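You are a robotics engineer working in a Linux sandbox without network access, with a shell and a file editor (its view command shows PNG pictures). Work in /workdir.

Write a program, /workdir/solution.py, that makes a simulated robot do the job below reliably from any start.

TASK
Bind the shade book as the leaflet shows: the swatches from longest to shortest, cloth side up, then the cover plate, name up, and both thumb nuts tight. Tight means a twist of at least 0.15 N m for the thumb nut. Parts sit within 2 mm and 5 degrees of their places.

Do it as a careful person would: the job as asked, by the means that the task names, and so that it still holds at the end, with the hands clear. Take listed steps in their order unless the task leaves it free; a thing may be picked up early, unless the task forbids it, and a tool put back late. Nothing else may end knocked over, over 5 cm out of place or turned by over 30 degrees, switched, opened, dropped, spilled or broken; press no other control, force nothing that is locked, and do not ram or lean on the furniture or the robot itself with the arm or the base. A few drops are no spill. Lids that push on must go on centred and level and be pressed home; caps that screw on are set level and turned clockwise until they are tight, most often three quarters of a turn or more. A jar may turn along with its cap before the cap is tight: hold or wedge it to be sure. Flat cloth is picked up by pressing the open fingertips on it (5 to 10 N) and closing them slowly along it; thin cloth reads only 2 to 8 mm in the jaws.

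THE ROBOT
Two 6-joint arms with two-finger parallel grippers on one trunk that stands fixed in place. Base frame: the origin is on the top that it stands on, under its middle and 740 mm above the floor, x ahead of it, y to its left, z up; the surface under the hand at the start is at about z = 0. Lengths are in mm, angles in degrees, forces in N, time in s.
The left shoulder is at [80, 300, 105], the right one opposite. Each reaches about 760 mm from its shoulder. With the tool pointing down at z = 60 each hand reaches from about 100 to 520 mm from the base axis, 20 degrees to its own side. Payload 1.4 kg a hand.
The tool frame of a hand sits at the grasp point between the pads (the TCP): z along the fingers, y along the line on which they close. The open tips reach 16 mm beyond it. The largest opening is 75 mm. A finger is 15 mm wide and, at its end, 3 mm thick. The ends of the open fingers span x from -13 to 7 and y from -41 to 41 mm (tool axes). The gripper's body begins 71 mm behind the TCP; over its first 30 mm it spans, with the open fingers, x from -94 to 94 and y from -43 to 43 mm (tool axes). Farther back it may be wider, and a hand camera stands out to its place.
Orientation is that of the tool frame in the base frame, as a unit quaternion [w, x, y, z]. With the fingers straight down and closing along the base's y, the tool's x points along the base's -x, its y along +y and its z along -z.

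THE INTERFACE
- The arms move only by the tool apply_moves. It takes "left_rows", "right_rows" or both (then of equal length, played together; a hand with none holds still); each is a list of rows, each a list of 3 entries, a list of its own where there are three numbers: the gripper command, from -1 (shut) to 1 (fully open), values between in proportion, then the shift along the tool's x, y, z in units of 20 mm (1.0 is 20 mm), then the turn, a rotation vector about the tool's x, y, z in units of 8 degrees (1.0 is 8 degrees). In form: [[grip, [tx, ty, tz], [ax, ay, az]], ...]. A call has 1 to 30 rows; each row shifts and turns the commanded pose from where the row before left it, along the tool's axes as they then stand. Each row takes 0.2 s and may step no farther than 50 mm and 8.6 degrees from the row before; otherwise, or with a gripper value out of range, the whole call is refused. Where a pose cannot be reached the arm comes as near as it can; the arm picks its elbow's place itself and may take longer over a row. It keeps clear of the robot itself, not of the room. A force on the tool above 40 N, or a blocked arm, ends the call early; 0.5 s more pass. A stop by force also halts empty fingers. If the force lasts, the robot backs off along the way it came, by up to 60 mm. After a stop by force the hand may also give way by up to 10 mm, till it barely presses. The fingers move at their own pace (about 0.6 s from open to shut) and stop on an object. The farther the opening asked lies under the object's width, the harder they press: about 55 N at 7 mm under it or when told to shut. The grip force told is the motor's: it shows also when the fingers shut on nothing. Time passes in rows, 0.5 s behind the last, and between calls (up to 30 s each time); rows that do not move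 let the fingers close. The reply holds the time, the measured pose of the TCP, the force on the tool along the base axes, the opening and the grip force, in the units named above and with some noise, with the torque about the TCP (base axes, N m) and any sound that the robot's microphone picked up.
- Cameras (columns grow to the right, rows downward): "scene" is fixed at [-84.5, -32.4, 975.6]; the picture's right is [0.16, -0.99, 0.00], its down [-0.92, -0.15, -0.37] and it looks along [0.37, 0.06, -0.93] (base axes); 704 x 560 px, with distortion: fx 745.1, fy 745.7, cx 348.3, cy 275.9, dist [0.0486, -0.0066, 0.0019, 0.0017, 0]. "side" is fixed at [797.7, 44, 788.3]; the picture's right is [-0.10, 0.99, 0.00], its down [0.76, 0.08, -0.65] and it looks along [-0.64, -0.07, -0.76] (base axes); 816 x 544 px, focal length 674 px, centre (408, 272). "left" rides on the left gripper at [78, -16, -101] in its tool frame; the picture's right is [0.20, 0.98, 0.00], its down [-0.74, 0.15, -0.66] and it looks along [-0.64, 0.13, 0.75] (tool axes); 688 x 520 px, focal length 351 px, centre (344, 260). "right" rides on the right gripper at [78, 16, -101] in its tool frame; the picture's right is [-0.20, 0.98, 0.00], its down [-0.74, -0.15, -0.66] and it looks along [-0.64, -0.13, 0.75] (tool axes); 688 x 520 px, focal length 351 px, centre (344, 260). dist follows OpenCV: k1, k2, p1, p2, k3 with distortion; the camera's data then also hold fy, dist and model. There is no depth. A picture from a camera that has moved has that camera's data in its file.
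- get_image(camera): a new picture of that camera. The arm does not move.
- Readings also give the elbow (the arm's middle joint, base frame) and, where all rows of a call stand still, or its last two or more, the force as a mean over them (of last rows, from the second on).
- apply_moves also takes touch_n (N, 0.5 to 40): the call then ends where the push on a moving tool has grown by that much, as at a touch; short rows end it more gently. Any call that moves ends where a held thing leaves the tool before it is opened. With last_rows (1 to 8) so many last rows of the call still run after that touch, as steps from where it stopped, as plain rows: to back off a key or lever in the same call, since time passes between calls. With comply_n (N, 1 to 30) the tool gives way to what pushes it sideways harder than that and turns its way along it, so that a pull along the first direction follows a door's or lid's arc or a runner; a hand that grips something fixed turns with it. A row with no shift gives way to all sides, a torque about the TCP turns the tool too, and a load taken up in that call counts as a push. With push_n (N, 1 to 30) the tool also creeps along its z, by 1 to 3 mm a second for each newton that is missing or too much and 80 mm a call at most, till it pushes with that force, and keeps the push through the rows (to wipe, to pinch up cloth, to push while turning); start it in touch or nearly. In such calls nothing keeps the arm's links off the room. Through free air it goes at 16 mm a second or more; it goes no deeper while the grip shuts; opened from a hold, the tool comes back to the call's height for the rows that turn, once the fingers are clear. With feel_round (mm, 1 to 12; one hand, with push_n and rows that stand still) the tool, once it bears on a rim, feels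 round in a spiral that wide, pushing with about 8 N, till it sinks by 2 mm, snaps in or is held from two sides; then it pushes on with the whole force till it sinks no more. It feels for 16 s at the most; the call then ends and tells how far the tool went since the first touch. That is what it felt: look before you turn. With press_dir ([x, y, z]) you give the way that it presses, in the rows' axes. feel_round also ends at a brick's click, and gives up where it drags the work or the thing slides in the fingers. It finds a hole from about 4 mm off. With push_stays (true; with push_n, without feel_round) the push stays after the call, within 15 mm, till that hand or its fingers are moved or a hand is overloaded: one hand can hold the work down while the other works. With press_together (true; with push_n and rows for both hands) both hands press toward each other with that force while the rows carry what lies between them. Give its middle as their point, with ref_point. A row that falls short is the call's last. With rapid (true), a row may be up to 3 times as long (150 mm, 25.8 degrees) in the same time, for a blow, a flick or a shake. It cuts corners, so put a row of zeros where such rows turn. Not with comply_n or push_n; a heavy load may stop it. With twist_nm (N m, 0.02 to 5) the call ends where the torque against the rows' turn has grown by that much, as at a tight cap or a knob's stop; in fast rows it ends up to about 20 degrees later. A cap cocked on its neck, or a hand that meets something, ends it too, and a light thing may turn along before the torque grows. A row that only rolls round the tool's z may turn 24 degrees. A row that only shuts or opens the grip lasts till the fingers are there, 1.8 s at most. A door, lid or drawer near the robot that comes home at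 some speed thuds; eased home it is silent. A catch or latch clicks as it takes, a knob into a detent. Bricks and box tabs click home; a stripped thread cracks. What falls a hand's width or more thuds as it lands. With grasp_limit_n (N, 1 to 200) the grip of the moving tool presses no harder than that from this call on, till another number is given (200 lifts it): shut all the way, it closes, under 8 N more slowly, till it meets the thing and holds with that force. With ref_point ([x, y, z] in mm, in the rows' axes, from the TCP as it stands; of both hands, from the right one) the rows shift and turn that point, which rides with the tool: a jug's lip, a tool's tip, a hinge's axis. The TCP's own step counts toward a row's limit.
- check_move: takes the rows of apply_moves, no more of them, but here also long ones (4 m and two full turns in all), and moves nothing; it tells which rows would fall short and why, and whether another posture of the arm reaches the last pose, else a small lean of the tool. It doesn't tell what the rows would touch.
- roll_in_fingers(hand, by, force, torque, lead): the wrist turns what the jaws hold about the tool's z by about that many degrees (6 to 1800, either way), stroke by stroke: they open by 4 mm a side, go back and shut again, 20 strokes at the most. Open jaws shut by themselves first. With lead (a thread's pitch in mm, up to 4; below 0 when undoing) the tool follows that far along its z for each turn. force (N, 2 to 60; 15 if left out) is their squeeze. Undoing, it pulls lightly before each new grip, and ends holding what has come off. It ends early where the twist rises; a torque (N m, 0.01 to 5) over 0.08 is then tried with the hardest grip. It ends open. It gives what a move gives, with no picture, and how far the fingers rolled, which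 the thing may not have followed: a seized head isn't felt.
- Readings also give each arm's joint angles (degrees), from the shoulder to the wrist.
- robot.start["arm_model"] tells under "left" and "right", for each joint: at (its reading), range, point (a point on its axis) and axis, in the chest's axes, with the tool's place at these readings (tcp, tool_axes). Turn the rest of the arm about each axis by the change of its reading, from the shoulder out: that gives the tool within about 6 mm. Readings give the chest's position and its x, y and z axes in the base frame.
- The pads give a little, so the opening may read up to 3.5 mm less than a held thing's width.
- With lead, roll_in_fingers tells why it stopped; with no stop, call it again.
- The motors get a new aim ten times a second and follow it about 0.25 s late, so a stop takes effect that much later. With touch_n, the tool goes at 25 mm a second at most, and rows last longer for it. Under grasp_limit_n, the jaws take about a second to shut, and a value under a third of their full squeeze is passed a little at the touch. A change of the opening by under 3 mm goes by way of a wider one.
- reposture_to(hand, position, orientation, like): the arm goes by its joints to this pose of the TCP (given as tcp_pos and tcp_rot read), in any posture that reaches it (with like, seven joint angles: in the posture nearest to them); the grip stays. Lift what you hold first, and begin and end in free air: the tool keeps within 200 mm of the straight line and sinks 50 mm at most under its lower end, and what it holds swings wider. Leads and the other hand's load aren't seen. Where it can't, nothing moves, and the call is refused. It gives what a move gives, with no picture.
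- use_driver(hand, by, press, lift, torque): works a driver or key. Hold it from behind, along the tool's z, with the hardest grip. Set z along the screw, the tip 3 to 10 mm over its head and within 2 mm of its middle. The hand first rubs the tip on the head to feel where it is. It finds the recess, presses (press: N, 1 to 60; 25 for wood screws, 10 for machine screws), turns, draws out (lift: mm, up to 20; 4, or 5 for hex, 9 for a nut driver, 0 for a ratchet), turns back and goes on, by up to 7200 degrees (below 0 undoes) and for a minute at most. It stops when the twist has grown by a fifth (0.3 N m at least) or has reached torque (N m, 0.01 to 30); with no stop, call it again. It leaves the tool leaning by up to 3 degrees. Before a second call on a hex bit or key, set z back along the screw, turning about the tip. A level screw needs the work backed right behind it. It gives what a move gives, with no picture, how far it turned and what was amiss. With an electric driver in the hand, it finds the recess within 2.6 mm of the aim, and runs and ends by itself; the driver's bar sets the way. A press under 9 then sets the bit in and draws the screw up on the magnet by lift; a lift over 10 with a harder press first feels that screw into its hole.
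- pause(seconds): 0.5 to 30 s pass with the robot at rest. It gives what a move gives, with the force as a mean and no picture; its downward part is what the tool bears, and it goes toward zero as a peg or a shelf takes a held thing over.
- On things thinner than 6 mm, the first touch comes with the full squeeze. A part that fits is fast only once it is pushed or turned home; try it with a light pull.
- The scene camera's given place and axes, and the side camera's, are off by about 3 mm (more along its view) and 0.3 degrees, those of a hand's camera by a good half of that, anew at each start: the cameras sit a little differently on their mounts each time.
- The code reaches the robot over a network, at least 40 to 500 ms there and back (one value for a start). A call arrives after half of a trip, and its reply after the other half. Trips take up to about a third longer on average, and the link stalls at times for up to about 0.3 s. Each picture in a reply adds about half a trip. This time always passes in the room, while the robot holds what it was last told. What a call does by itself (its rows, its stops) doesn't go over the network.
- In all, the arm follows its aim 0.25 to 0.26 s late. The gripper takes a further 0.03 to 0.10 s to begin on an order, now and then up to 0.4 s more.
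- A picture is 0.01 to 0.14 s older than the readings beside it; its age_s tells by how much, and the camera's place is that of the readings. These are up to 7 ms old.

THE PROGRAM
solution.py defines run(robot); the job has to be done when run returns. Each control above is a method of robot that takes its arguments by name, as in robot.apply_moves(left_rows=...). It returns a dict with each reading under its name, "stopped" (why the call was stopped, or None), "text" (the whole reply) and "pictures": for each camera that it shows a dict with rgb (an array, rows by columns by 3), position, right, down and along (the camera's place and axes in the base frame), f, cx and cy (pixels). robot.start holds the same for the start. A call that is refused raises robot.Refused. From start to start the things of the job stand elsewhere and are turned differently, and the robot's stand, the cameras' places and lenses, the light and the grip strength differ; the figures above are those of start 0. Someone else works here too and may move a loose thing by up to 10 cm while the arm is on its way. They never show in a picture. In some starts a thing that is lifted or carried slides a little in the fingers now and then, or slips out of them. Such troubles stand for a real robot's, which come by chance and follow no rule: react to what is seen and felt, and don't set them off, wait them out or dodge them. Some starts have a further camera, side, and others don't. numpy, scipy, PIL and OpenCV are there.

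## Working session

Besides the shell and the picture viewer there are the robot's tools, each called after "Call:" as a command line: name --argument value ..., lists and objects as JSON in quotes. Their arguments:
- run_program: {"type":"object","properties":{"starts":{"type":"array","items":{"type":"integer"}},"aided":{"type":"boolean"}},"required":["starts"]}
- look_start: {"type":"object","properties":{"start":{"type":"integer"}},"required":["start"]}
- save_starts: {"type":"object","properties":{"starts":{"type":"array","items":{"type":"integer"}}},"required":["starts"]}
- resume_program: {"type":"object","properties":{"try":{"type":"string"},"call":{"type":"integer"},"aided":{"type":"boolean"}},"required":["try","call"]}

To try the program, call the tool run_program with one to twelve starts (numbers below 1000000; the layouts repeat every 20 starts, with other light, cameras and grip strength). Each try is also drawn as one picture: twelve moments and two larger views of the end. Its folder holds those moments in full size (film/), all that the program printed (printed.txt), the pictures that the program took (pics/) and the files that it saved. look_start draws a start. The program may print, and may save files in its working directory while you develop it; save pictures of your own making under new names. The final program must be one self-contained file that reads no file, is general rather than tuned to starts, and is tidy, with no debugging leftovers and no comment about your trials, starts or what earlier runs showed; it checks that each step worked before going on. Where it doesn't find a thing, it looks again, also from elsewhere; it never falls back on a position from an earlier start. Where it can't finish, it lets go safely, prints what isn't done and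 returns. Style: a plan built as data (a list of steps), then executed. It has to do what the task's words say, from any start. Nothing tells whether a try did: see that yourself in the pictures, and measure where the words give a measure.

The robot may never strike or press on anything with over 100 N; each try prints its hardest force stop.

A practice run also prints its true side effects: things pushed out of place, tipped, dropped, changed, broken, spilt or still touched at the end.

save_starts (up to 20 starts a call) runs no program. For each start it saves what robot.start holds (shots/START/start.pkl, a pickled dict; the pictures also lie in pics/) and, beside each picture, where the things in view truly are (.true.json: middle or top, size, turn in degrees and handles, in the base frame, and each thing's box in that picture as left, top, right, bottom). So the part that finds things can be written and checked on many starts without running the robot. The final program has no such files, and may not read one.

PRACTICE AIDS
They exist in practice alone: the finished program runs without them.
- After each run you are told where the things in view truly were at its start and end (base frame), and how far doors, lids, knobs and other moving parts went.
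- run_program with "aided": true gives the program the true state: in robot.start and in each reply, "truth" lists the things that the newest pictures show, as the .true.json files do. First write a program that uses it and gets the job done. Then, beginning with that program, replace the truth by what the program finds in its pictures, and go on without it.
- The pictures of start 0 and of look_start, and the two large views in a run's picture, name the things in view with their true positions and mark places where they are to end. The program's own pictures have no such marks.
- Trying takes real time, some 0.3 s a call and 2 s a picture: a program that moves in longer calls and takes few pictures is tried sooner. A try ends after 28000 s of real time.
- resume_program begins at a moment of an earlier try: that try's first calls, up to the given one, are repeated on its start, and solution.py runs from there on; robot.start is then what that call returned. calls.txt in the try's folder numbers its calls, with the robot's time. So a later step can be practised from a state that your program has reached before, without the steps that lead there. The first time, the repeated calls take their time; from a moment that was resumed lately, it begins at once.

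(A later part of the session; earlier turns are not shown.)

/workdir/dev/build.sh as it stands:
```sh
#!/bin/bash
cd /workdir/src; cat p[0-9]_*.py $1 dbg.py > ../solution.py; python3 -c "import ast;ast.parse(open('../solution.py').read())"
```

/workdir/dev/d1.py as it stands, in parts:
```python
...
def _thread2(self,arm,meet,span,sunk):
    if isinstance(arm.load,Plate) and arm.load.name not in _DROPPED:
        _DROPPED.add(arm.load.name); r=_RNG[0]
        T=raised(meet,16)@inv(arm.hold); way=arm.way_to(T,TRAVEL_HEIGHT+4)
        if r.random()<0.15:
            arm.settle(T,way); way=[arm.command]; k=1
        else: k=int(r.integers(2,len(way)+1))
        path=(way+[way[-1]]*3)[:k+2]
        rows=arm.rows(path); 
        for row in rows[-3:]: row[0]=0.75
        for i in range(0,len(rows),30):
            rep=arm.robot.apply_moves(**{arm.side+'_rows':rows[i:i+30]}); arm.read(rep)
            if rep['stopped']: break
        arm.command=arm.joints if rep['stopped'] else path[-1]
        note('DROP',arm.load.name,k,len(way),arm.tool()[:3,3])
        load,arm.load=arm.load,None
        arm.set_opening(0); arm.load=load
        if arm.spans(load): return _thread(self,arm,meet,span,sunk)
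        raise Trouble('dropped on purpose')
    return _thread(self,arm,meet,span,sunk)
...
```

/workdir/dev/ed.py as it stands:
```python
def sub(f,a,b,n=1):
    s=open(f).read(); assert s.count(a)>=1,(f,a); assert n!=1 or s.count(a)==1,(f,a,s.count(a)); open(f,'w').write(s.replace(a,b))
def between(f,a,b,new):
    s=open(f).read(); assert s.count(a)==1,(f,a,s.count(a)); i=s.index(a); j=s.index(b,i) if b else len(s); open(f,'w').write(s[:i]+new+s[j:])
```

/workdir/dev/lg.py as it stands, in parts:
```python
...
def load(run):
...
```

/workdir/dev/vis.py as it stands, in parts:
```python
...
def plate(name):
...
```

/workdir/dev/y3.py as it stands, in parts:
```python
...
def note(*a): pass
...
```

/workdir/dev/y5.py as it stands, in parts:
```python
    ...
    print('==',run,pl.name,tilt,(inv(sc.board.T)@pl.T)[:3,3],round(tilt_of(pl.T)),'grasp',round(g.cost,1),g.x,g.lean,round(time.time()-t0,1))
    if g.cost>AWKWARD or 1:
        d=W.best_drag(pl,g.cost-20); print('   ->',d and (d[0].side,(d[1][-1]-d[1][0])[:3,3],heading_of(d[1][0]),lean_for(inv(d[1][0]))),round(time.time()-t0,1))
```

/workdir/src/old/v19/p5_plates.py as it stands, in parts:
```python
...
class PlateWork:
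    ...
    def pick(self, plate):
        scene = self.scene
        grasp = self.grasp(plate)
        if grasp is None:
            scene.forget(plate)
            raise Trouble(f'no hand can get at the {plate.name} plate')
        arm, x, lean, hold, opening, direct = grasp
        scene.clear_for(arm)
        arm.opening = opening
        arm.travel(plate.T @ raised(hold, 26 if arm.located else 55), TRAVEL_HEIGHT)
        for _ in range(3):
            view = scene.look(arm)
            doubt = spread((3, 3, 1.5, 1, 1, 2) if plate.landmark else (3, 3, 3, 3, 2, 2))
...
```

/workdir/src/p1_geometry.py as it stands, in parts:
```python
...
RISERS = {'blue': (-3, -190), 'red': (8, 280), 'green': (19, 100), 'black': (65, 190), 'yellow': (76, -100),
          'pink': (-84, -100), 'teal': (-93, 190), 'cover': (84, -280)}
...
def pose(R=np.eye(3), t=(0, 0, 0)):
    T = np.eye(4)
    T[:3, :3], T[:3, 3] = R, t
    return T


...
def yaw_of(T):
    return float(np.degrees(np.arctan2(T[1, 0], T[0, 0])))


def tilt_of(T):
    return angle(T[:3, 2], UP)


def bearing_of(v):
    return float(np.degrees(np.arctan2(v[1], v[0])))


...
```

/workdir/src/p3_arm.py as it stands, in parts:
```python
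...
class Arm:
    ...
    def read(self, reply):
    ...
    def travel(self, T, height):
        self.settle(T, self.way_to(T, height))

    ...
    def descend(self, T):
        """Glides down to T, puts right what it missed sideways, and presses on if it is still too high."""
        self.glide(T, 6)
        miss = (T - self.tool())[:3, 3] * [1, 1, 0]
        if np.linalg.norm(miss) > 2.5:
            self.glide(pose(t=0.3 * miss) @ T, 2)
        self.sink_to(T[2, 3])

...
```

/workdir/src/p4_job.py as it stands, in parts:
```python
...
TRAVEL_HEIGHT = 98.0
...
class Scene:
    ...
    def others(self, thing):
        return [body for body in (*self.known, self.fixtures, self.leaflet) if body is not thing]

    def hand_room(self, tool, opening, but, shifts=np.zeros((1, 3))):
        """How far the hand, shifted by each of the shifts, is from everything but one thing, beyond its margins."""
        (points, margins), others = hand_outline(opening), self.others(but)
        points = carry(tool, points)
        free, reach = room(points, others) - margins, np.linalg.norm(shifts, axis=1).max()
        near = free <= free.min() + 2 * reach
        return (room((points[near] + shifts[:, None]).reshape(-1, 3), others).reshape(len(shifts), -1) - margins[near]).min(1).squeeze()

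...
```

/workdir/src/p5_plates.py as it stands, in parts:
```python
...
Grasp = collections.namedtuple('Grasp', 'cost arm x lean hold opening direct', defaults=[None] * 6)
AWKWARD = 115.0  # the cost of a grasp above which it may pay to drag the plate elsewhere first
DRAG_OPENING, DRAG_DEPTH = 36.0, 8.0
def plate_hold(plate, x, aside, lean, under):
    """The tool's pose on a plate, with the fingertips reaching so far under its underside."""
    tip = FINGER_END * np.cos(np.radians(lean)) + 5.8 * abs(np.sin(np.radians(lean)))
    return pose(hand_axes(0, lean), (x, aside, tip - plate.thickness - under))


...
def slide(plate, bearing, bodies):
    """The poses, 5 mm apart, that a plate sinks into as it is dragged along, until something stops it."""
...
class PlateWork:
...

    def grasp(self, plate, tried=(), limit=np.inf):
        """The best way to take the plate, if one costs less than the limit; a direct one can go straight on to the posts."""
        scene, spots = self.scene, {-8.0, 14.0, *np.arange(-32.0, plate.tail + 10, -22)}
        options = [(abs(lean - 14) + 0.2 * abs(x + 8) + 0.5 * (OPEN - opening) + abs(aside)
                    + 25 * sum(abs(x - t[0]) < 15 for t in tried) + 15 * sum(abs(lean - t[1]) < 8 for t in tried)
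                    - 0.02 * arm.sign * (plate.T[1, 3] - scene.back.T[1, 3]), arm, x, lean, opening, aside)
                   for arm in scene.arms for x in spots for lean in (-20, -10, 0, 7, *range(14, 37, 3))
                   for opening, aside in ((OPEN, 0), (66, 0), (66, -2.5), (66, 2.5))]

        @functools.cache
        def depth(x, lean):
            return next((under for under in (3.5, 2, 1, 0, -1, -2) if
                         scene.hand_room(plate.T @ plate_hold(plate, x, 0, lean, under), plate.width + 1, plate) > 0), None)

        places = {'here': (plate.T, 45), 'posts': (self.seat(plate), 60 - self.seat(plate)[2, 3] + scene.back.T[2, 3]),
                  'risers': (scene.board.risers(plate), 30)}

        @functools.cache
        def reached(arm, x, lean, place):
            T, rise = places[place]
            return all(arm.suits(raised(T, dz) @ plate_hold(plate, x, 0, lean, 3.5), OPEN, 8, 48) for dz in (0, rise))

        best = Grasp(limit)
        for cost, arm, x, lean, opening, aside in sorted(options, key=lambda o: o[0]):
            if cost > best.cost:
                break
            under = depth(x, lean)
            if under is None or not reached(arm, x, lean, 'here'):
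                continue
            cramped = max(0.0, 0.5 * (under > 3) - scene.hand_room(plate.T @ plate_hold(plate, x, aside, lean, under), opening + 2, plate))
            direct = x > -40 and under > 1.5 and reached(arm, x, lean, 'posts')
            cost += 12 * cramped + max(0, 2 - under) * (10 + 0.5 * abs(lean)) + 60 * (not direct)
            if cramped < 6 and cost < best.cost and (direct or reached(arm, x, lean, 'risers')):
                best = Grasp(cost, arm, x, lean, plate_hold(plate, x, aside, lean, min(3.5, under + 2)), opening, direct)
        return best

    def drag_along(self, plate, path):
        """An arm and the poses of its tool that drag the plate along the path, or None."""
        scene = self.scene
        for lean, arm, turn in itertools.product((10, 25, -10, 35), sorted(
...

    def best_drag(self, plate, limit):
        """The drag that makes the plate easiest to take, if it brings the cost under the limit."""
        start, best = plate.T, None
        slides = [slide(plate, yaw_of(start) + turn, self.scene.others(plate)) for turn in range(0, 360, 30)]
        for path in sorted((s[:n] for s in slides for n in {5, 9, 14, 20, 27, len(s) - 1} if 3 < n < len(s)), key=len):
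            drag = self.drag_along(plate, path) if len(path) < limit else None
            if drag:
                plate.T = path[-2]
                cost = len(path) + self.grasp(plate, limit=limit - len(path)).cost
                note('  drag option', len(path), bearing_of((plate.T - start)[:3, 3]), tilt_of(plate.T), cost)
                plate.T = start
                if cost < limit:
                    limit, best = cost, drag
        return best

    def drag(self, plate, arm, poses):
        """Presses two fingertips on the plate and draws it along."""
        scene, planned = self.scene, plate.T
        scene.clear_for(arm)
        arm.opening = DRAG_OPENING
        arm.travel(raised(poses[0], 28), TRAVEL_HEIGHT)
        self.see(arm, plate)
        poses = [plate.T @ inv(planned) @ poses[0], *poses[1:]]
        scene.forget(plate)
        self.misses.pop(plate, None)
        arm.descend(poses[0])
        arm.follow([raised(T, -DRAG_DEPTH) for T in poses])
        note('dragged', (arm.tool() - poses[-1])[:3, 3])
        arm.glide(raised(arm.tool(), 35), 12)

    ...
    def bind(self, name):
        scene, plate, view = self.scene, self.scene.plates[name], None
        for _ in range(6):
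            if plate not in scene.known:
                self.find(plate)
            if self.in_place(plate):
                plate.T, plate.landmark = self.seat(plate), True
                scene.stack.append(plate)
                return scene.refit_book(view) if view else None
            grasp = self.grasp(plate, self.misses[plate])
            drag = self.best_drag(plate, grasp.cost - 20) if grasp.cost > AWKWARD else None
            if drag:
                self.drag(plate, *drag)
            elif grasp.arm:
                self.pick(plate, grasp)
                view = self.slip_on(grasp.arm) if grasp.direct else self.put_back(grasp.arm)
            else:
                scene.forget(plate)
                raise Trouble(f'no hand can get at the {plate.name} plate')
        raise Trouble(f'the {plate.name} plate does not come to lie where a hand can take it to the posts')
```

```bash
cd /workdir/src; PYTHONPATH=../dev python3 - <<'EOF'
from ed import *
sub('p5_plates.py',"AWKWARD = 115.0  # the cost of a grasp above which it may pay to drag the plate elsewhere first","EASY = 100.0  # a grasp that costs less is as sure as one on a plate that lies flat on the board")
between('p5_plates.py',"            under = depth(x, lean)\n","        return best\n\n    def drag_along",'''            under = depth(x, lean)
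            direct = x > -40 and under > 1.5
            cost += max(0, 2 - under) * (10 + 0.5 * abs(lean))
            if cost + 60 * (not direct) >= best.cost:
                continue
            tool = plate.T @ plate_hold(plate, x, aside, lean, under)
            cramped = max(0.0, 0.5 * (under > 3) - scene.hand_room(tool, opening + 2, plate))
            if cramped < 6 and cost + 12 * cramped + 60 * (not direct) < best.cost and reached(arm, x, lean, 'here'):
                direct = direct and reached(arm, x, lean, 'posts')
                cost += 12 * cramped + 60 * (not direct)
                if cost < best.cost and (direct or reached(arm, x, lean, 'risers')):
                    best = Grasp(cost, arm, x, lean, plate_hold(plate, x, aside, lean, min(3.5, under + 2)), opening, direct)
''')
between('p5_plates.py',"            return next((under for under in","        places =",'''            unders = np.array([3.5, 2, 1, 0, -1, -2])
            free = scene.hand_room(plate.T @ plate_hold(plate, x, 0, lean, 0), plate.width + 1, plate, np.outer(-unders, plate.T[:3, 2]))
            return unders[free > 0].max(initial=-np.inf)

''')
between('p5_plates.py',"    def best_drag(","    def drag(self",'''    def shortest_drag(self, plate, limit):
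        """The shortest drag after which a grasp costs less than the limit, or None."""
        start = plate.T
        slides = [slide(plate, yaw_of(start) + turn, self.scene.others(plate)) for turn in range(0, 360, 30)]
        for path in sorted((s[:n] for s in slides for n in {6, 10, 14, 20, 27, len(s) - 1} if 4 < n < len(s)), key=len):
            plate.T = path[-2]
            better, plate.T = self.grasp(plate, limit), start
            drag = better.arm and self.drag_along(plate, path)
            if drag:
                note('  drag', len(path), bearing_of((path[-1] - start)[:3, 3]), tilt_of(path[-2]), better.cost)
                return drag
        return None

''')
sub('p5_plates.py',"def grasp(self, plate, tried=(), limit=np.inf):","def grasp(self, plate, limit=np.inf):")
sub('p5_plates.py',"        scene, spots = self.scene, {-8.0","        scene, tried, spots = self.scene, self.misses[plate], {-8.0")
sub('p5_plates.py',"        self.misses.pop(plate, None)\n        arm.descend(poses[0])","        arm.descend(poses[0])")
sub('p5_plates.py',"""            grasp = self.grasp(plate, self.misses[plate])
            drag = self.best_drag(plate, grasp.cost - 20) if grasp.cost > AWKWARD else None
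""","""            grasp = self.grasp(plate)
            drag = grasp.cost > EASY and self.shortest_drag(plate, min(grasp.cost - 10, EASY + 15 * len(self.misses[plate])))
""")
EOF
cd ../dev; sed -i 's/if g.cost>AWKWARD or 1:/if g.cost>EASY:/; s/W.best_drag(pl,g.cost-20)/W.shortest_drag(pl,min(EASY,g.cost-10))/' y5.py; python3 y5.py
```

```text
== 019_start80 blue 22 [ 90.79 -38.72  13.87] 23 grasp inf None None 0.2
   -> None 3.0
== 019_start81 blue 0 [ 90.36 -50.38  15.61] 0 grasp 97.5 -8.0 14 0.2
== 019_start81 green 14 [79.86 76.03 12.02] 13 grasp 107.8 -76.0 0 0.7
  drag 6 0.8 5.56 9.89
   -> ('left', array([29.98,  8.56, -2.6 ]), -91.21801878633795, 10.0) 2.5
== 019_start81 cover 0 [ 101.76 -234.02    3.82] 0 grasp inf None None 0.0
  drag 6 -0.82 0.38 93.7
   -> ('right', array([30.  , -0.43,  0.75]), 89.1815431374239, 10.0) 0.6
== 019_start82 green 31 [81.39 35.07 17.57] 31 grasp 129.8 -8.0 0 0.5
  drag 35 -179.03 18.03 -0.68
   -> ('left', array([-174.91,   -4.25,   -2.21]), -89.82784814401859, 10.0) 2.8
== 019_start84 pink 35 [64.29  5.21 46.26] 35 grasp 93.9 -8.0 14 0.1
== 019_start84 teal 48 [70.01 36.93 23.06] 49 grasp inf None None 0.0
  drag 14 121.07 0.01 92.17
   -> ('left', array([-35.1 ,  50.36, -14.83]), -89.87451011035809, 10.0) 1.5
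== 019_start85 yellow 34 [ 81.61 -41.11  19.88] 33 grasp 109.3 -54.0 14 0.3
   -> None 1.8
== 019_start85 cover 40 [ 77.34 -47.49  21.5 ] 40 grasp 184.2 -8.0 23 0.1
  drag 10 -90.0 0.03 92.2
   -> ('left', array([  0.  , -38.22, -12.92]), -90.0, 10.0) 1.3
== 019_start86 red 0 [109.07 177.47  15.35] 0 grasp 83.3 -142.0 14 0.2
== 019_start87 green 24 [84.01 40.14 16.72] 23 grasp 33.8 14.0 23 0.3
== 019_start87 pink 32 [71.59 49.36 17.47] 31 grasp 134.4 -8.0 0 0.3
  drag 35 179.26 14.69 -1.04
   -> ('left', array([-175.02,    0.29,   -1.95]), -91.15445725362272, 10.0) 2.1
```

```bash
cd /workdir/dev; python3 - <<'EOF'
s=open('d1.py').read()
a=s.index("        if r.random()<0.15:"); b=s.index("        for i in range(0,len(rows),30):")
s=s[:a]+"""        side=np.sign(RISERS[arm.load.name][1]); T=pose(t=(r.uniform(-20,15),side*r.uniform(28,60),r.uniform(5,25)))@T
        arm.travel(T,TRAVEL_HEIGHT+4); way=path=[arm.command]*3; k=0
        rows=arm.rows(path)
        for row in rows[-3:]: row[0]=0.75
"""+s[b:]
open('d2.py','w').write(s)
EOF
./build.sh ../dev/d2.py
```

```text
(no output)
```

Call:
run_program --starts '[93,94,95,96,97,48]' --aided true

```text
start 93: the program ran to its end; ended at 598 s after 226 calls; force stops 0; side effects: none; picture: runs/020_start93/film.png
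truly, at the start (base frame, mm): blue swatch middle [337.0, -210.0, 22.0], turned -90.0 degrees; red swatch middle [348.0, 260.0, 22.0], turned -90.0 degrees; green swatch middle [359.0, 80.0, 22.0], turned -90.0 degrees; black swatch middle [405.0, 170.0, 22.0], turned -90.0 degrees; yellow swatch middle [416.0, -120.0, 22.0], turned -90.0 degrees; pink swatch middle [256.0, -120.0, 22.0], turned -90.0 degrees; teal swatch middle [247.0, 170.0, 22.0], turned -90.0 degrees; cover plate middle [424.0, -300.0, 22.0], turned -90.0 degrees; thumb nut middle [148.0, -163.0, 7.0], turned 9.0 degrees; thumb nut middle [137.0, -314.0, 7.0], turned 147.0 degrees; shade book back middle [335.0, -20.0, 34.0], turned -90.0 degrees; shade book board middle [340.0, -20.0, 10.0], turned -90.0 degrees; shade book leaflet middle [615.0, -39.0, 133.0], turned -91.0 degrees
truly, at the end (base frame, mm): blue swatch middle [245.0, 185.0, 25.0], turned -89.0 degrees; red swatch middle [344.0, 255.0, 34.0], turned -88.0 degrees; green swatch middle [360.0, 77.0, 22.0], turned -90.0 degrees; black swatch middle [405.0, 170.0, 22.0], turned -90.0 degrees; yellow swatch middle [416.0, -124.0, 22.0], turned -89.0 degrees; pink swatch middle [256.0, -174.0, 18.0], turned 88.0 degrees; teal swatch middle [246.0, 164.0, 22.0], turned -91.0 degrees; cover plate middle [424.0, -300.0, 22.0], turned -90.0 degrees; thumb nut middle [148.0, -163.0, 7.0], turned 9.0 degrees; thumb nut middle [137.0, -314.0, 7.0], turned 147.0 degrees; shade book back middle [331.0, 254.0, 43.0], turned -88.0 degrees
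bind blue - dropped on purpose
bind blue - the blue is not seen in the fingers
clearing the right hand - the blue is not seen in the fingers
clearing the right hand - the blue is not seen in the fingers
bind blue - no hand can get at the blue plate
bind blue - no hand can get at the blue plate
bind blue - no hand can get at the blue plate
bind blue - no hand can get at the blue plate
bind blue - no hand can get at the blue plate
bind blue - no hand can get at the blue plate
FAILED ('bind', 'blue')
bind red - dropped on purpose
bind red - the red plate does not lie in its place
bind red - the fingers missed the red plate
bind red - the fingers missed the red plate
bind red - the red plate is not where it was
bind red - the fingers missed the red plate
bind red - the fingers missed the red plate
bind red - the fingers missed the red plate
FAILED ('bind', 'red')

start 94: the program ran to its end; ended at 2263 s after 712 calls; force stops 0; side effects: none; picture: runs/020_start94/film.png
truly, at the start (base frame, mm): blue swatch middle [337.0, -210.0, 22.0], turned -90.0 degrees; red swatch middle [348.0, 260.0, 22.0], turned -90.0 degrees; green swatch middle [359.0, 80.0, 22.0], turned -90.0 degrees; black swatch middle [405.0, 170.0, 22.0], turned -90.0 degrees; yellow swatch middle [416.0, -120.0, 22.0], turned -90.0 degrees; pink swatch middle [256.0, -120.0, 22.0], turned -90.0 degrees; teal swatch middle [247.0, 170.0, 22.0], turned -90.0 degrees; cover plate middle [424.0, -300.0, 22.0], turned -90.0 degrees; thumb nut middle [220.0, -396.0, 7.0], turned 100.0 degrees; thumb nut middle [151.0, -304.0, 7.0], turned 89.0 degrees; shade book back middle [335.0, -20.0, 34.0], turned -90.0 degrees; shade book board middle [340.0, -20.0, 10.0], turned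 -90.0 degrees; shade book leaflet middle [615.0, -20.0, 133.0], turned -90.0 degrees
truly, at the end (base frame, mm): blue swatch middle [338.0, -23.0, 25.0], turned -89.0 degrees; red swatch middle [342.0, 98.0, 39.0], turned -90.0 degrees; green swatch middle [359.0, 95.0, 39.0], turned -90.0 degrees; black swatch middle [405.0, 170.0, 22.0], turned -90.0 degrees; yellow swatch middle [416.0, -120.0, 22.0], turned -90.0 degrees; pink swatch middle [256.0, -118.0, 22.0], turned -90.0 degrees; teal swatch middle [247.0, 170.0, 22.0], turned -90.0 degrees; cover plate middle [424.0, -300.0, 22.0], turned -90.0 degrees; thumb nut middle [220.0, -396.0, 7.0], turned 100.0 degrees; thumb nut middle [151.0, -304.0, 7.0], turned 89.0 degrees; shade book back middle [335.0, -21.0, 34.0], turned -90.0 degrees; shade book board middle [340.0, -20.0, 10.0], turned -90.0 degrees
bind blue - dropped on purpose
bind red - dropped on purpose
bind red - the fingers missed the red plate
bind red - the fingers missed the red plate
bind red - the red plate is not in sight
bind red - the red plate is not in sight
bind red - the red plate is not in sight
bind red - the red plate is not in sight
bind red - the red plate is not in sight
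FAILED ('bind', 'red')
bind green - the green plate is not where it was
bind green - the green plate is not in sight
bind green - the green plate is not in sight
bind green - the green plate is not in sight
bind green - the green plate is not in sight
bind green - the green plate is not in sight
bind green - the green plate is not in sight
bind green - the green plate is not in sight
FAILED ('bind', 'green')

start 95: the program ran to its end; ended at 1710 s after 661 calls; force stops 0; side effects: none; picture: runs/020_start95/film.png
truly, at the start (base frame, mm): blue swatch middle [337.0, -210.0, 22.0], turned -90.0 degrees; red swatch middle [348.0, 260.0, 22.0], turned -90.0 degrees; green swatch middle [359.0, 80.0, 22.0], turned -90.0 degrees; black swatch middle [405.0, 170.0, 22.0], turned -90.0 degrees; yellow swatch middle [416.0, -120.0, 22.0], turned -90.0 degrees; pink swatch middle [256.0, -120.0, 22.0], turned -90.0 degrees; teal swatch middle [247.0, 170.0, 22.0], turned -90.0 degrees; cover plate middle [424.0, -300.0, 22.0], turned -90.0 degrees; thumb nut middle [461.0, -384.0, 7.0], turned -70.0 degrees; thumb nut middle [146.0, -228.0, 7.0], turned -126.0 degrees; shade book back middle [335.0, -20.0, 34.0], turned -90.0 degrees; shade book board middle [340.0, -20.0, 10.0], turned -90.0 degrees; shade book leaflet middle [615.0, -20.0, 133.0], turned -90.0 degrees
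truly, at the end (base frame, mm): blue swatch middle [336.0, -22.0, 25.0], turned -89.0 degrees; red swatch middle [347.0, -21.0, 27.0], turned -89.0 degrees; green swatch middle [358.0, -19.0, 33.0], turned -90.0 degrees; black swatch middle [297.0, 30.0, 23.0], turned -83.0 degrees; yellow swatch middle [380.0, -19.0, 35.0], turned -90.0 degrees; pink swatch middle [391.0, -19.0, 38.0], turned -90.0 degrees; teal swatch middle [402.0, -19.0, 41.0], turned -91.0 degrees; cover plate middle [310.0, -69.0, 28.0], turned -96.0 degrees; thumb nut middle [461.0, -384.0, 7.0], turned -70.0 degrees; thumb nut middle [146.0, -228.0, 7.0], turned -126.0 degrees
bind blue - dropped on purpose
bind red - dropped on purpose
bind red - no hand can get at the red plate
bind red - no hand can get at the red plate
bind red - no hand can get at the red plate
bind red - no hand can get at the red plate
bind green - dropped on purpose
bind green - the green plate does not come to lie where a hand can take it to the posts
bind green - the green plate does not come to lie where a hand can take it to the posts
bind black - dropped on purpose
bind black - no hand can get at the black plate
bind black - no hand can get at the black plate
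bind black - no hand can get at the black plate
bind black - no hand can get at the black plate
bind black - no hand can get at the black plate
bind black - the fingers missed the black plate
bind black - stopped in row 7 (left hand): the held thing left the tool; the commanded pose is now the measured one
FAILED ('bind', 'black')
bind yellow - dropped on purpose
bind yellow - the yellow plate does not lie in its place
bind pink - dropped on purpose
bind teal - dropped on purpose
bind cover - dropped on purpose
bind cover - the fingers missed the cover plate
bind cover - the cover plate is not where it was
bind cover - the cover plate is not where it was
bind cover - the cover plate is not where it was
bind cover - the cover plate is not where it was
bind cover - the cover plate is not where it was
bind cover - the cover plate is not where it was
FAILED ('bind', 'cover')

start 96: the program ran to its end; ended at 3035 s after 999 calls; force stops 0; side effects: none; picture: runs/020_start96/film.png
truly, at the start (base frame, mm): blue swatch middle [337.0, -160.0, 22.0], turned -90.0 degrees; red swatch middle [348.0, 310.0, 22.0], turned -90.0 degrees; green swatch middle [359.0, 130.0, 22.0], turned -90.0 degrees; black swatch middle [405.0, 220.0, 22.0], turned -90.0 degrees; yellow swatch middle [416.0, -70.0, 22.0], turned -90.0 degrees; pink swatch middle [256.0, -70.0, 22.0], turned -90.0 degrees; teal swatch middle [247.0, 220.0, 22.0], turned -90.0 degrees; cover plate middle [424.0, -250.0, 22.0], turned -90.0 degrees; thumb nut middle [339.0, -244.0, 18.0], turned -115.0 degrees; thumb nut middle [249.0, -310.0, 9.0], turned -70.0 degrees; shade book back middle [335.0, 30.0, 34.0], turned -90.0 degrees; shade book board middle [340.0, 30.0,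 10.0], turned -90.0 degrees; shade book leaflet middle [616.0, 22.0, 133.0], turned -89.0 degrees
truly, at the end (base frame, mm): blue swatch middle [336.0, 27.0, 25.0], turned -89.0 degrees; red swatch middle [348.0, 27.0, 28.0], turned -89.0 degrees; green swatch middle [152.0, 76.0, 22.0], turned -107.0 degrees; black swatch middle [258.0, 74.0, 24.0], turned -93.0 degrees; yellow swatch middle [416.0, -71.0, 22.0], turned -90.0 degrees; pink swatch middle [256.0, -71.0, 22.0], turned -90.0 degrees; teal swatch middle [247.0, 219.0, 22.0], turned -90.0 degrees; cover plate middle [424.0, -251.0, 22.0], turned -90.0 degrees; thumb nut middle [339.0, -245.0, 18.0], turned -115.0 degrees; thumb nut middle [249.0, -310.0, 9.0], turned -68.0 degrees; shade book back middle [334.0, 28.0, 34.0], turned -90.0 degrees; shade book board middle [340.0, 29.0, 10.0], turned -90.0 degrees
bind blue - dropped on purpose
bind red - dropped on purpose
bind red - the red plate is not where it was
bind green - dropped on purpose
bind green - the green plate does not come to lie where a hand can take it to the posts
bind green - the green plate does not come to lie where a hand can take it to the posts
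bind green - the green plate does not come to lie where a hand can take it to the posts
bind green - the green plate does not come to lie where a hand can take it to the posts
bind green - the green plate does not come to lie where a hand can take it to the posts
bind green - the green plate does not come to lie where a hand can take it to the posts
bind green - the green plate does not come to lie where a hand can take it to the posts
FAILED ('bind', 'green')
bind black - dropped on purpose
bind black - the black plate does not come to lie where a hand can take it to the posts
bind black - the black plate does not come to lie where a hand can take it to the posts
bind black - the black plate does not come to lie where a hand can take it to the posts
bind black - the black plate does not come to lie where a hand can take it to the posts
bind black - the black plate does not come to lie where a hand can take it to the posts
bind black - the black plate does not come to lie where a hand can take it to the posts
bind black - the black plate does not come to lie where a hand can take it to the posts
FAILED ('bind', 'black')

start 97: the program ran to its end; ended at 2255 s after 829 calls; force stops 0; side effects: none; picture: runs/020_start97/film.png
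truly, at the start (base frame, mm): blue swatch middle [337.0, -210.0, 22.0], turned -90.0 degrees; red swatch middle [348.0, 260.0, 22.0], turned -90.0 degrees; green swatch middle [359.0, 80.0, 22.0], turned -90.0 degrees; black swatch middle [405.0, 170.0, 22.0], turned -90.0 degrees; yellow swatch middle [416.0, -120.0, 22.0], turned -90.0 degrees; pink swatch middle [256.0, -120.0, 22.0], turned -90.0 degrees; teal swatch middle [247.0, 170.0, 22.0], turned -90.0 degrees; cover plate middle [424.0, -300.0, 22.0], turned -90.0 degrees; thumb nut middle [227.0, -392.0, 7.0], turned -9.0 degrees; thumb nut middle [146.0, -322.0, 7.0], turned 32.0 degrees; shade book back middle [335.0, -20.0, 34.0], turned -90.0 degrees; shade book board middle [340.0, -20.0, 10.0], turned -90.0 degrees; shade book leaflet middle [621.0, -24.0, 133.0], turned -90.0 degrees
truly, at the end (base frame, mm): blue swatch middle [335.0, -20.0, 24.0], turned -90.0 degrees; red swatch middle [346.0, -20.0, 27.0], turned -90.0 degrees; green swatch middle [358.0, -20.0, 30.0], turned -89.0 degrees; black swatch middle [369.0, -19.0, 33.0], turned -91.0 degrees; yellow swatch middle [379.0, -20.0, 36.0], turned -90.0 degrees; pink swatch middle [343.0, -75.0, 21.0], turned -90.0 degrees; teal swatch middle [402.0, -19.0, 39.0], turned -90.0 degrees; cover plate middle [412.0, -20.0, 43.0], turned -90.0 degrees; thumb nut middle [227.0, -392.0, 7.0], turned -9.0 degrees; thumb nut middle [146.0, -322.0, 7.0], turned 32.0 degrees; shade book back middle [334.0, -20.0, 34.0], turned -90.0 degrees; shade book board middle [340.0, -20.0, 10.0], turned -90.0 degrees
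bind blue - dropped on purpose
bind red - dropped on purpose
bind green - dropped on purpose
bind black - dropped on purpose
bind black - the black plate does not come to lie where a hand can take it to the posts
bind black - the black plate does not come to lie where a hand can take it to the posts
bind black - the black plate does not come to lie where a hand can take it to the posts
bind yellow - stopped in row 14 (right hand): the held thing left the tool; the commanded pose is now the measured one
bind pink - dropped on purpose
bind pink - no hand can get at the pink plate
bind pink - no hand can get at the pink plate
bind pink - no hand can get at the pink plate
bind pink - no hand can get at the pink plate
bind pink - no hand can get at the pink plate
bind pink - no hand can get at the pink plate
bind pink - no hand can get at the pink plate
FAILED ('bind', 'pink')
bind teal - dropped on purpose
bind cover - dropped on purpose

start 48: the program ran to its end; ended at 3062 s after 1119 calls; force stops 0; side effects: none; picture: runs/020_start48/film.png
truly, at the start (base frame, mm): blue swatch middle [337.0, -110.0, 22.0], turned -90.0 degrees; red swatch middle [348.0, 360.0, 22.0], turned -90.0 degrees; green swatch middle [359.0, 180.0, 22.0], turned -90.0 degrees; black swatch middle [405.0, 270.0, 22.0], turned -90.0 degrees; yellow swatch middle [416.0, -20.0, 22.0], turned -90.0 degrees; pink swatch middle [256.0, -20.0, 22.0], turned -90.0 degrees; teal swatch middle [247.0, 270.0, 22.0], turned -90.0 degrees; cover plate middle [424.0, -200.0, 22.0], turned -90.0 degrees; thumb nut middle [258.0, -219.0, 18.0], turned 36.0 degrees; thumb nut middle [317.0, -268.0, 7.0], turned 34.0 degrees; shade book back middle [335.0, 80.0, 34.0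], turned -90.0 degrees; shade book board middle [340.0, 80.0, 10.0], turned -90.0 degrees; shade book leaflet middle [615.0, 80.0, 133.0], turned -90.0 degrees
truly, at the end (base frame, mm): blue swatch middle [338.0, 79.0, 28.0], turned -89.0 degrees; red swatch middle [349.0, 80.0, 31.0], turned -89.0 degrees; green swatch middle [360.0, 80.0, 35.0], turned -90.0 degrees; black swatch middle [241.0, 134.0, 21.0], turned -88.0 degrees; yellow swatch middle [382.0, 81.0, 38.0], turned -90.0 degrees; pink swatch middle [256.0, -21.0, 22.0], turned -89.0 degrees; teal swatch middle [247.0, 269.0, 22.0], turned -90.0 degrees; cover plate middle [424.0, -201.0, 22.0], turned -90.0 degrees; thumb nut middle [258.0, -220.0, 18.0], turned 36.0 degrees; thumb nut middle [317.0, -268.0, 7.0], turned 34.0 degrees; shade book back middle [336.0, 80.0, 37.0], turned -90.0 degrees; shade book board middle [340.0, 79.0, 10.0], turned -90.0 degrees
bind blue - dropped on purpose
bind red - dropped on purpose
bind green - dropped on purpose
bind green - the green plate does not come to lie where a hand can take it to the posts
bind green - the green plate does not come to lie where a hand can take it to the posts
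bind green - the green plate does not come to lie where a hand can take it to the posts
bind green - the green plate does not come to lie where a hand can take it to the posts
bind green - the green plate does not come to lie where a hand can take it to the posts
bind black - dropped on purpose
bind black - the black plate does not come to lie where a hand can take it to the posts
bind black - the black plate does not come to lie where a hand can take it to the posts
bind black - the fingers missed the black plate
bind black - the fingers missed the black plate
bind black - the black plate does not come to lie where a hand can take it to the posts
bind black - the black plate does not come to lie where a hand can take it to the posts
bind black - the black plate does not come to lie where a hand can take it to the posts
FAILED ('bind', 'black')
bind yellow - dropped on purpose
bind yellow - the yellow plate does not lie in its place
bind yellow - the yellow plate does not lie in its place
bind yellow - the yellow plate does not lie in its place
bind yellow - the yellow plate does not lie in its place
bind yellow - the yellow plate does not lie in its place
bind yellow - the yellow plate does not lie in its place
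bind yellow - the yellow plate does not lie in its place
FAILED ('bind', 'yellow')
```

```bash
cd /workdir/runs; grep -v "CHECK " 020_start93/out.txt | cut -c1-230 | head -60
```

```text
[3|p0|4s] survey 0.77 [345.52 -16.2   11.  ] -0.02
[3|p0|4s] CHECKPOINT 3 ('survey',)
[3|p0|4s] grasp -3.8 right -8.0 14 [-8.    0.    9.17] 75.0 True
[5|p1|12s]   look r  [ 413.1 -202.1   83.4] d [ 4.1  4.1 -1. ] [ 1.3  0.9 -3.5] sd [0.14 0.09 0.09] boa54/54 blu120/124 yel101/107 cov46/46
[7|p2|16s]   look r  [ 408.2 -207.6   57.6] d [ 0.2 -1.  -0.1] [ 0.   0.  -0.2] sd [0.1  0.06 0.07] boa47/47 blu122/129 yel80/81 cov31/31
[8|p2|18s] closing [-0.11  0.33 -1.35]
[11|p2|26s] DROP blue 0 3 [417.79 -49.71  84.28]
[12|p2|28s] TROUBLE bind ('blue',) dropped on purpose
[15|p2|34s] CHECKPOINT 15 clear
[16|p3|34s] spot blue [426.37 -54.06  23.89] [23.66  0.06 -0.  ] 3
[18|p4|43s]   look r  [354.  -69.8  97.8] d [-0.  -2.  -0.7] [-0.2  0.  -0. ] sd [0.11 0.1  0.12] boa67/67 pos48/50 red21/25 gre63/63 bla24/36 yel135/136 pin12/12
[18|p4|43s] inspect 0.96 [426.32 -53.51  24.48] [23.29 -0.29 -0.14]
[18|p4|43s]   drag 20 179.77 22.19 97.46
[20|p5|53s]   look r  [347.8 -68.7  64.4] d [ 1.  -0.9  0.2] [-0.1  0.   0.1] sd [0.09 0.07 0.09] boa48/48 gre54/55 yel86/95 pin52/55
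[23|p5|61s] dragged [ 9.02 -0.64  0.24]
[26|p6|68s] spot blue [340.95 -54.84  24.55] [22.84  0.76 -0.38] 4
[28|p7|77s]   look r  [270.5 -68.8  99. ] d [-0.7  0.1 -1.3] [-0.2  0.1  0.1] sd [0.09 0.08 0.12] boa91/94 pos24/25 red22/25 gre126/129 bla97/115 yel136/138 pin102/107 tea70/72
[28|p7|77s] inspect 0.96 [341.42 -54.58  23.9 ] [22.43 -0.3  -0.17]
[28|p7|77s]   drag 6 -150.85 15.59 98.2
[30|p8|85s]   look r  [262.2 -72.1  62.6] d [ 0.9 -1.  -0. ] [-0.1 -0.  -0.1] sd [0.08 0.1  0.11] boa24/24 pos50/50 gre38/38 yel32/33 pin104/109
[32|p8|89s] dragged [10.22  5.03 -1.37]
[35|p9|96s] spot blue [335.99 -55.28  24.77] [22.78  0.75 -0.28] 4
[38|p10|106s]   look r  [265.9 -72.3  99.2] d [-0.5 -0.  -0.4] [-0.  0.  0.] sd [0.09 0.08 0.13] boa98/101 pos25/25 red14/16 gre129/131 bla100/117 yel129/130 pin108/112 tea68/70
[38|p10|106s] inspect 0.95 [336.39 -55.11  23.88] [22.36 -0.31 -0.06]
[38|p10|106s] grasp 95.74 right -164.0 14 [-164.      0.      9.17] 75.0 False
[40|p11|113s]   look r  [171.  -73.1  53.8] d [-1.  -0.3 -0.7] [-0.3  0.   0.1] sd [0.25 0.16 0.23] boa48/49 pos16/21 red65/104 gre25/32 bla39/61 yel15/15 pin86/87 tea60/65
[42|p11|116s] closing [-1.66 -3.86 -2.86]
[45|p12|119s] TROUBLE bind ('blue',) the blue is not seen in the fingers
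[47|p13|121s] TROUBLE clearing the blue is not seen in the fingers
[49|p14|122s] TROUBLE clearing the blue is not seen in the fingers
[53|p14|134s] CHECKPOINT 53 clear
[54|p15|134s] spot blue [333.69 -58.62  22.58] [17.16  0.1   1.78] 2
[54|p15|134s] review pink 0.97 [ 0.61  2.68  0.   -0.    0.    0.03]
[56|p16|144s]   look r  [264.3 -77.7  97.5] d [-0.4  0.3 -0. ] [0. 0. 0.] sd [0.16 0.18 0.16] boa99/106 pos31/38 red9/11 gre126/129 bla97/115 yel107/111 tea66/69
[56|p16|144s] inspect 0.76 [338.57 -53.58  18.46] [16.64 -2.95  0.62]
[56|p16|144s] TROUBLE bind ('blue',) no hand can get at the blue plate
[57|p16|149s] CHECKPOINT 57 clear
[58|p17|149s] spot blue [333.52 -58.47  23.19] [17.66  0.79  1.53] 7
[60|p18|158s]   look r  [264.5 -77.5 101.7] d [-0.4  0.2  0.3] [-0. -0.  0.] sd [0.15 0.16 0.15] boa105/109 pos30/37 red11/13 gre127/130 bla98/116 yel117/119 tea69/71
[60|p18|158s] inspect 0.76 [338.52 -53.63  18.31] [16.62 -2.98  0.66]
[60|p18|158s] TROUBLE bind ('blue',) no hand can get at the blue plate
[61|p18|163s] CHECKPOINT 61 clear
[62|p19|163s] spot blue [333.45 -58.44  23.42] [17.12  0.07  1.79] 1
[64|p20|172s]   look r  [265.4 -78.5  98.8] d [ 0.9 -0.6 -0. ] [-0.  -0.  -0.2] sd [0.15 0.16 0.15] boa100/105 pos38/49 red10/10 gre125/128 bla98/115 yel109/112 tea69/71
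[64|p20|172s] inspect 0.76 [338.46 -53.27  18.28] [16.63 -3.02  0.6 ]
[64|p20|172s] TROUBLE bind ('blue',) no hand can get at the blue plate
[65|p20|178s] CHECKPOINT 65 clear
[66|p21|178s] spot blue [333.69 -58.61  22.62] [17.15  0.1   1.79] 2
[68|p22|187s]   look r  [264.7 -75.8 101.3] d [-0.2  0.3  0.2] [0.  0.  0.1] sd [0.15 0.16 0.15] boa102/106 pos27/35 red16/18 gre127/130 bla98/116 yel122/125 tea68/71
[68|p22|187s] inspect 0.77 [338.43 -53.75  18.43] [16.67 -2.94  0.69]
[68|p22|187s] TROUBLE bind ('blue',) no hand can get at the blue plate
[69|p22|193s] CHECKPOINT 69 clear
[70|p23|193s] spot blue [333.46 -58.45  23.36] [17.15  0.05  1.8 ] 1
[72|p24|202s]   look r  [265.9 -77.9 100. ] d [ 0.5 -0.5 -0.2] [-0.   0.  -0.2] sd [0.15 0.16 0.15] boa100/104 pos43/49 red14/14 gre125/128 bla97/114 yel113/115 tea69/71
[72|p24|202s] inspect 0.77 [338.39 -53.43  18.37] [16.57 -3.02  0.64]
[72|p24|202s] TROUBLE bind ('blue',) no hand can get at the blue plate
[73|p24|207s] CHECKPOINT 73 clear
[74|p25|207s] spot blue [333.67 -58.61  22.66] [17.17  0.07  1.79] 2
[76|p26|216s]   look r  [263.7 -78.9  99.8] d [-0.1  0.2  0.3] [ 0. -0.  0.] sd [0.15 0.16 0.15] boa102/108 pos33/39 red9/11 gre128/130 bla97/115 yel112/114 tea67/70
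[76|p26|216s] inspect 0.76 [338.71 -53.38  18.21] [16.59 -3.02  0.58]
```

```bash
cd /workdir/runs; grep -v "CHECK \|  look\|hover\|resync" 020_start96/out.txt | cut -c1-170 | head -90
```

```text
[4|p0|5s] survey 0.79 [338.78  34.07  11.  ] -0.23
[4|p0|5s] CHECKPOINT 4 ('survey',)
[4|p0|5s] grasp 1.0 right -32.0 14 [-32.     0.     9.17] 75.0 True
[9|p2|21s] closing [-1.18  1.67 -0.86]
[12|p2|29s] DROP blue 0 3 [369.54   2.78  95.7 ]
[13|p2|30s] TROUBLE bind ('blue',) dropped on purpose
[16|p2|38s] CHECKPOINT 16 clear
[17|p3|38s] spot blue [402.34  -0.62  26.55] [18.82  2.12  0.64] 11
[20|p4|49s] inspect 0.99 [402.5   -1.1   25.59] [22.16 -0.45  0.83]
[20|p4|49s]   drag 27 -179.5 19.2 27.41
[26|p5|72s] dragged [11.66  0.39  1.82]
[29|p6|80s] spot blue [281.15  -4.6   25.28] [24.55  0.85 -0.54] 4
[32|p7|90s] inspect 0.99 [281.79  -3.79  23.88] [21.88 -0.01 -0.25]
[32|p7|90s]   drag 6 173.84 11.62 7.71
[36|p8|102s] dragged [12.72 -6.17 -0.52]
[39|p9|110s] spot blue [265.36   0.03  33.87] [ 3.15 -8.23 -0.05] 3
[42|p10|120s] inspect 0.98 [264.3    0.6   36.01] [ 3.76 -8.64 -0.27]
[42|p10|120s] grasp 0.66 left -8.0 14 [-8.    0.    9.17] 75.0 True
[45|p11|130s] closing [-1.14  0.56 -2.  ]
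[52|p13|144s] in [ -1.45   0.99 -13.24] [ 1.53  3.5  -0.24]
[56|p13|148s] down [-1.85  0.97  6.53] [-0.13  1.15 -0.15]
[59|p14|152s] placed 0.97 [-0.81  1.19  0.06] [-0.03 -0.08 -0.09]
[59|p14|152s] book [-0.46  1.12 -0.  ] 0.03
[59|p14|152s] CHECKPOINT 59 ('bind', 'blue')
[59|p14|152s] grasp -5.58 left -8.0 14 [-8.    0.    9.17] 75.0 True
[62|p15|161s] closing [ 0.32 -0.02 -3.43]
[65|p15|170s] DROP red 0 3 [405.39  80.62  87.01]
[66|p15|172s] TROUBLE bind ('red',) dropped on purpose
[69|p15|178s] CHECKPOINT 69 clear
[70|p16|178s] spot red [412.5   80.88  28.48] [-4.6   0.88  0.04] 4
[72|p17|188s] inspect 0.99 [412.63  81.22  27.85] [-3.79  0.01 -0.11]
[72|p17|188s]   drag 10 -0.11 3.79 3.48
[79|p18|209s] dragged [-6.36  2.72 -5.87]
[82|p19|216s] spot red [449.6   80.74  32.27] [-16.92   1.84   0.38] 1
[84|p20|225s] inspect 0.79 [453.12  82.98  22.69] [-18.     0.05  -0.23]
[84|p20|225s]   drag 35 179.78 17.09 81.43
[89|p21|246s] dragged [13.69 -3.83  0.42]
[92|p22|252s] spot red [308.51  78.38  25.01] [-16.65   2.1    0.79] 4
[94|p23|261s] inspect 0.85 [308.65  79.91  23.24] [-19.65   0.02  -0.11]
[94|p23|261s] grasp 95.9 left -142.0 17 [-142.     -2.5     9.25] 66 False
[99|p24|274s] closing [-0.22  1.36 -0.86]
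[109|p26|291s] put back [-3.74  3.16 -2.68] [0.49 2.35 0.16]
[111|p26|293s] grasp -5.64 left -8.0 14 [-8.    0.    9.17] 75.0 True
[113|p27|299s] TROUBLE bind ('red',) the red plate is not where it was
[114|p27|302s] CHECKPOINT 114 clear
[115|p28|302s] spot red [410.46 321.76  24.03] [1.34 1.08 2.49] 5
[115|p28|302s] review green 0.99 [-0.53  8.64  0.    0.    0.   -0.01]
[117|p29|309s] inspect 0.99 [411.36 322.51  22.84] [ 0.35 -0.02  2.05]
[117|p29|309s] grasp -5.75 left -8.0 14 [-8.    0.    9.17] 75.0 True
[120|p30|316s] closing [-1.7   0.74 -3.12]
[138|p32|347s] in [ -1.31   0.13 -10.69] [ 0.12  2.58 -0.17]
[142|p32|351s] down [-2.17 -0.66  7.84] [-0.23  0.42 -0.53]
[145|p33|354s] placed 0.97 [-0.6   0.23  0.33] [-0.08 -0.18 -0.36]
[145|p33|354s] book [-0.43  1.2   0.  ] -0.09
[145|p33|354s] CHECKPOINT 145 ('bind', 'red')
[145|p33|354s] grasp -2.15 left -8.0 14 [-8.    0.    9.17] 75.0 True
[148|p34|362s] closing [-0.79  0.14 -2.83]
[151|p34|371s] DROP green 0 3 [407.04  75.97  87.18]
[152|p34|372s] TROUBLE bind ('green',) dropped on purpose
[155|p34|379s] CHECKPOINT 155 clear
[156|p35|379s] spot green [416.87  77.53  24.65] [-23.67   0.73  -0.22] 6
[158|p36|388s] inspect 1.0 [416.14  78.13  25.86] [-24.26   0.09  -0.49]
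[158|p36|388s]   drag 27 179.53 23.2 90.85
[162|p37|405s] dragged [13.76 -0.49 -2.87]
[165|p38|412s] spot green [400.41  75.33  26.17] [-24.15   0.1    0.25] 2
[167|p39|421s] inspect 1.0 [400.21  76.23  26.29] [-25.15  -0.05   0.12]
[167|p39|421s]   drag 27 -179.59 20.79 10.33
[171|p40|440s] dragged [13.36 -1.19 -2.32]
[174|p41|446s] spot green [380.83  73.89  27.02] [-25.4    0.1    1.12] 2
[176|p42|455s] inspect 1.0 [380.89  74.98  26.49] [-26.25  -0.09   0.94]
[176|p42|455s]   drag 20 -179.16 30.04 86.13
[180|p43|472s] dragged [13.25  1.16 -1.74]
[183|p44|479s] spot green [368.2   73.35  27.04] [-25.52   0.82   1.71] 5
[185|p45|488s] inspect 1.0 [368.02  74.38  26.64] [-26.31  -0.05   1.33]
[185|p45|488s]   drag 20 -178.45 25.09 15.72
[189|p46|506s] dragged [15.06  0.54 -0.27]
[192|p47|512s] spot green [351.55  71.72  27.34] [-26.66   0.29   1.21] 3
[194|p48|522s] inspect 1.0 [351.46  72.77  26.99] [-27.55  -0.14   0.97]
[194|p48|522s]   drag 14 -179.13 30.24 91.04
[198|p49|538s] dragged [15.82  0.63 -0.11]
[201|p50|545s] spot green [343.85  70.5   27.77] [-27.07   0.48   1.29] 3
[203|p51|554s] inspect 1.0 [343.55  71.57  27.33] [-28.27  -0.22   1.03]
[203|p51|554s]   drag 14 -178.67 27.53 42.13
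[207|p52|570s] dragged [13.27  1.07 -0.43]
[208|p52|572s] TROUBLE bind ('green',) the green plate does not come to lie where a hand can take it to the posts
[209|p52|577s] CHECKPOINT 209 clear
[210|p53|577s] spot green [332.67  71.7   27.66] [-25.99   0.05   1.29] 1
[212|p54|586s] inspect 1.0 [332.69  72.81  26.81] [-27.21  -0.24   1.18]
[212|p54|586s]   drag 14 -178.14 22.67 6.28
[216|p55|601s] dragged [17.61  0.58  0.15]
```

```bash
cd /workdir/runs; for d in 0{08,09,10,11,12,13,14,15,16,17,18,19,20}_*; do [ -f $d/out.txt ] || continue; grep -v "CHECK " $d/out.txt | grep -A4 "TROUBLE bind.*\(held thing left\|slipped\)" | grep "TROUBLE bind.*\(held\|slipped\)\| spot " | head -4 | cut -c1-130 | sed "s/^/$d /"; done; ls | wc -l
```

```text
017_start60 [47|p12|94s] TROUBLE bind ('green',) stopped in row 9 (left hand): the held thing left the tool; the commanded pose is now the mea
017_start60 [50|p13|99s] spot green [373.93 129.06  22.86] [0.51 0.43 0.27] 2
018_start86 [10|p2|24s] TROUBLE bind ('blue',) stopped in row 10 (right hand): the held thing left the tool; the commanded pose is now the mea
018_start86 [13|p3|29s] spot blue [ 423.84 -208.57   22.91] [0.61 0.87 0.31] 4
018_start90 [10|p2|26s] TROUBLE bind ('blue',) stopped in row 22 (right hand): the held thing left the tool; the commanded pose is now the mea
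018_start90 [12|p3|32s] spot blue [184.38  77.52  23.89] [  16.6     9.18 -178.17] 4
019_start81 [32|p8|78s] TROUBLE bind ('blue',) stopped in row 10 (right hand): the held thing left the tool; the commanded pose is now the mea
019_start81 [34|p9|81s] spot blue [ 370.2  -212.16   23.66] [ 0.47 -0.38  0.36] 1
020_start95 [433|p109|1138s] TROUBLE bind ('black',) stopped in row 7 (left hand): the held thing left the tool; the commanded pose is now the
020_start97 [452|p110|1190s] TROUBLE bind ('yellow',) stopped in row 14 (right hand): the held thing left the tool; the commanded pose is now 
020_start97 [456|p111|1196s] spot yellow [425.   -74.2   33.25] [10.6   0.97 -1.04] 6
70
```

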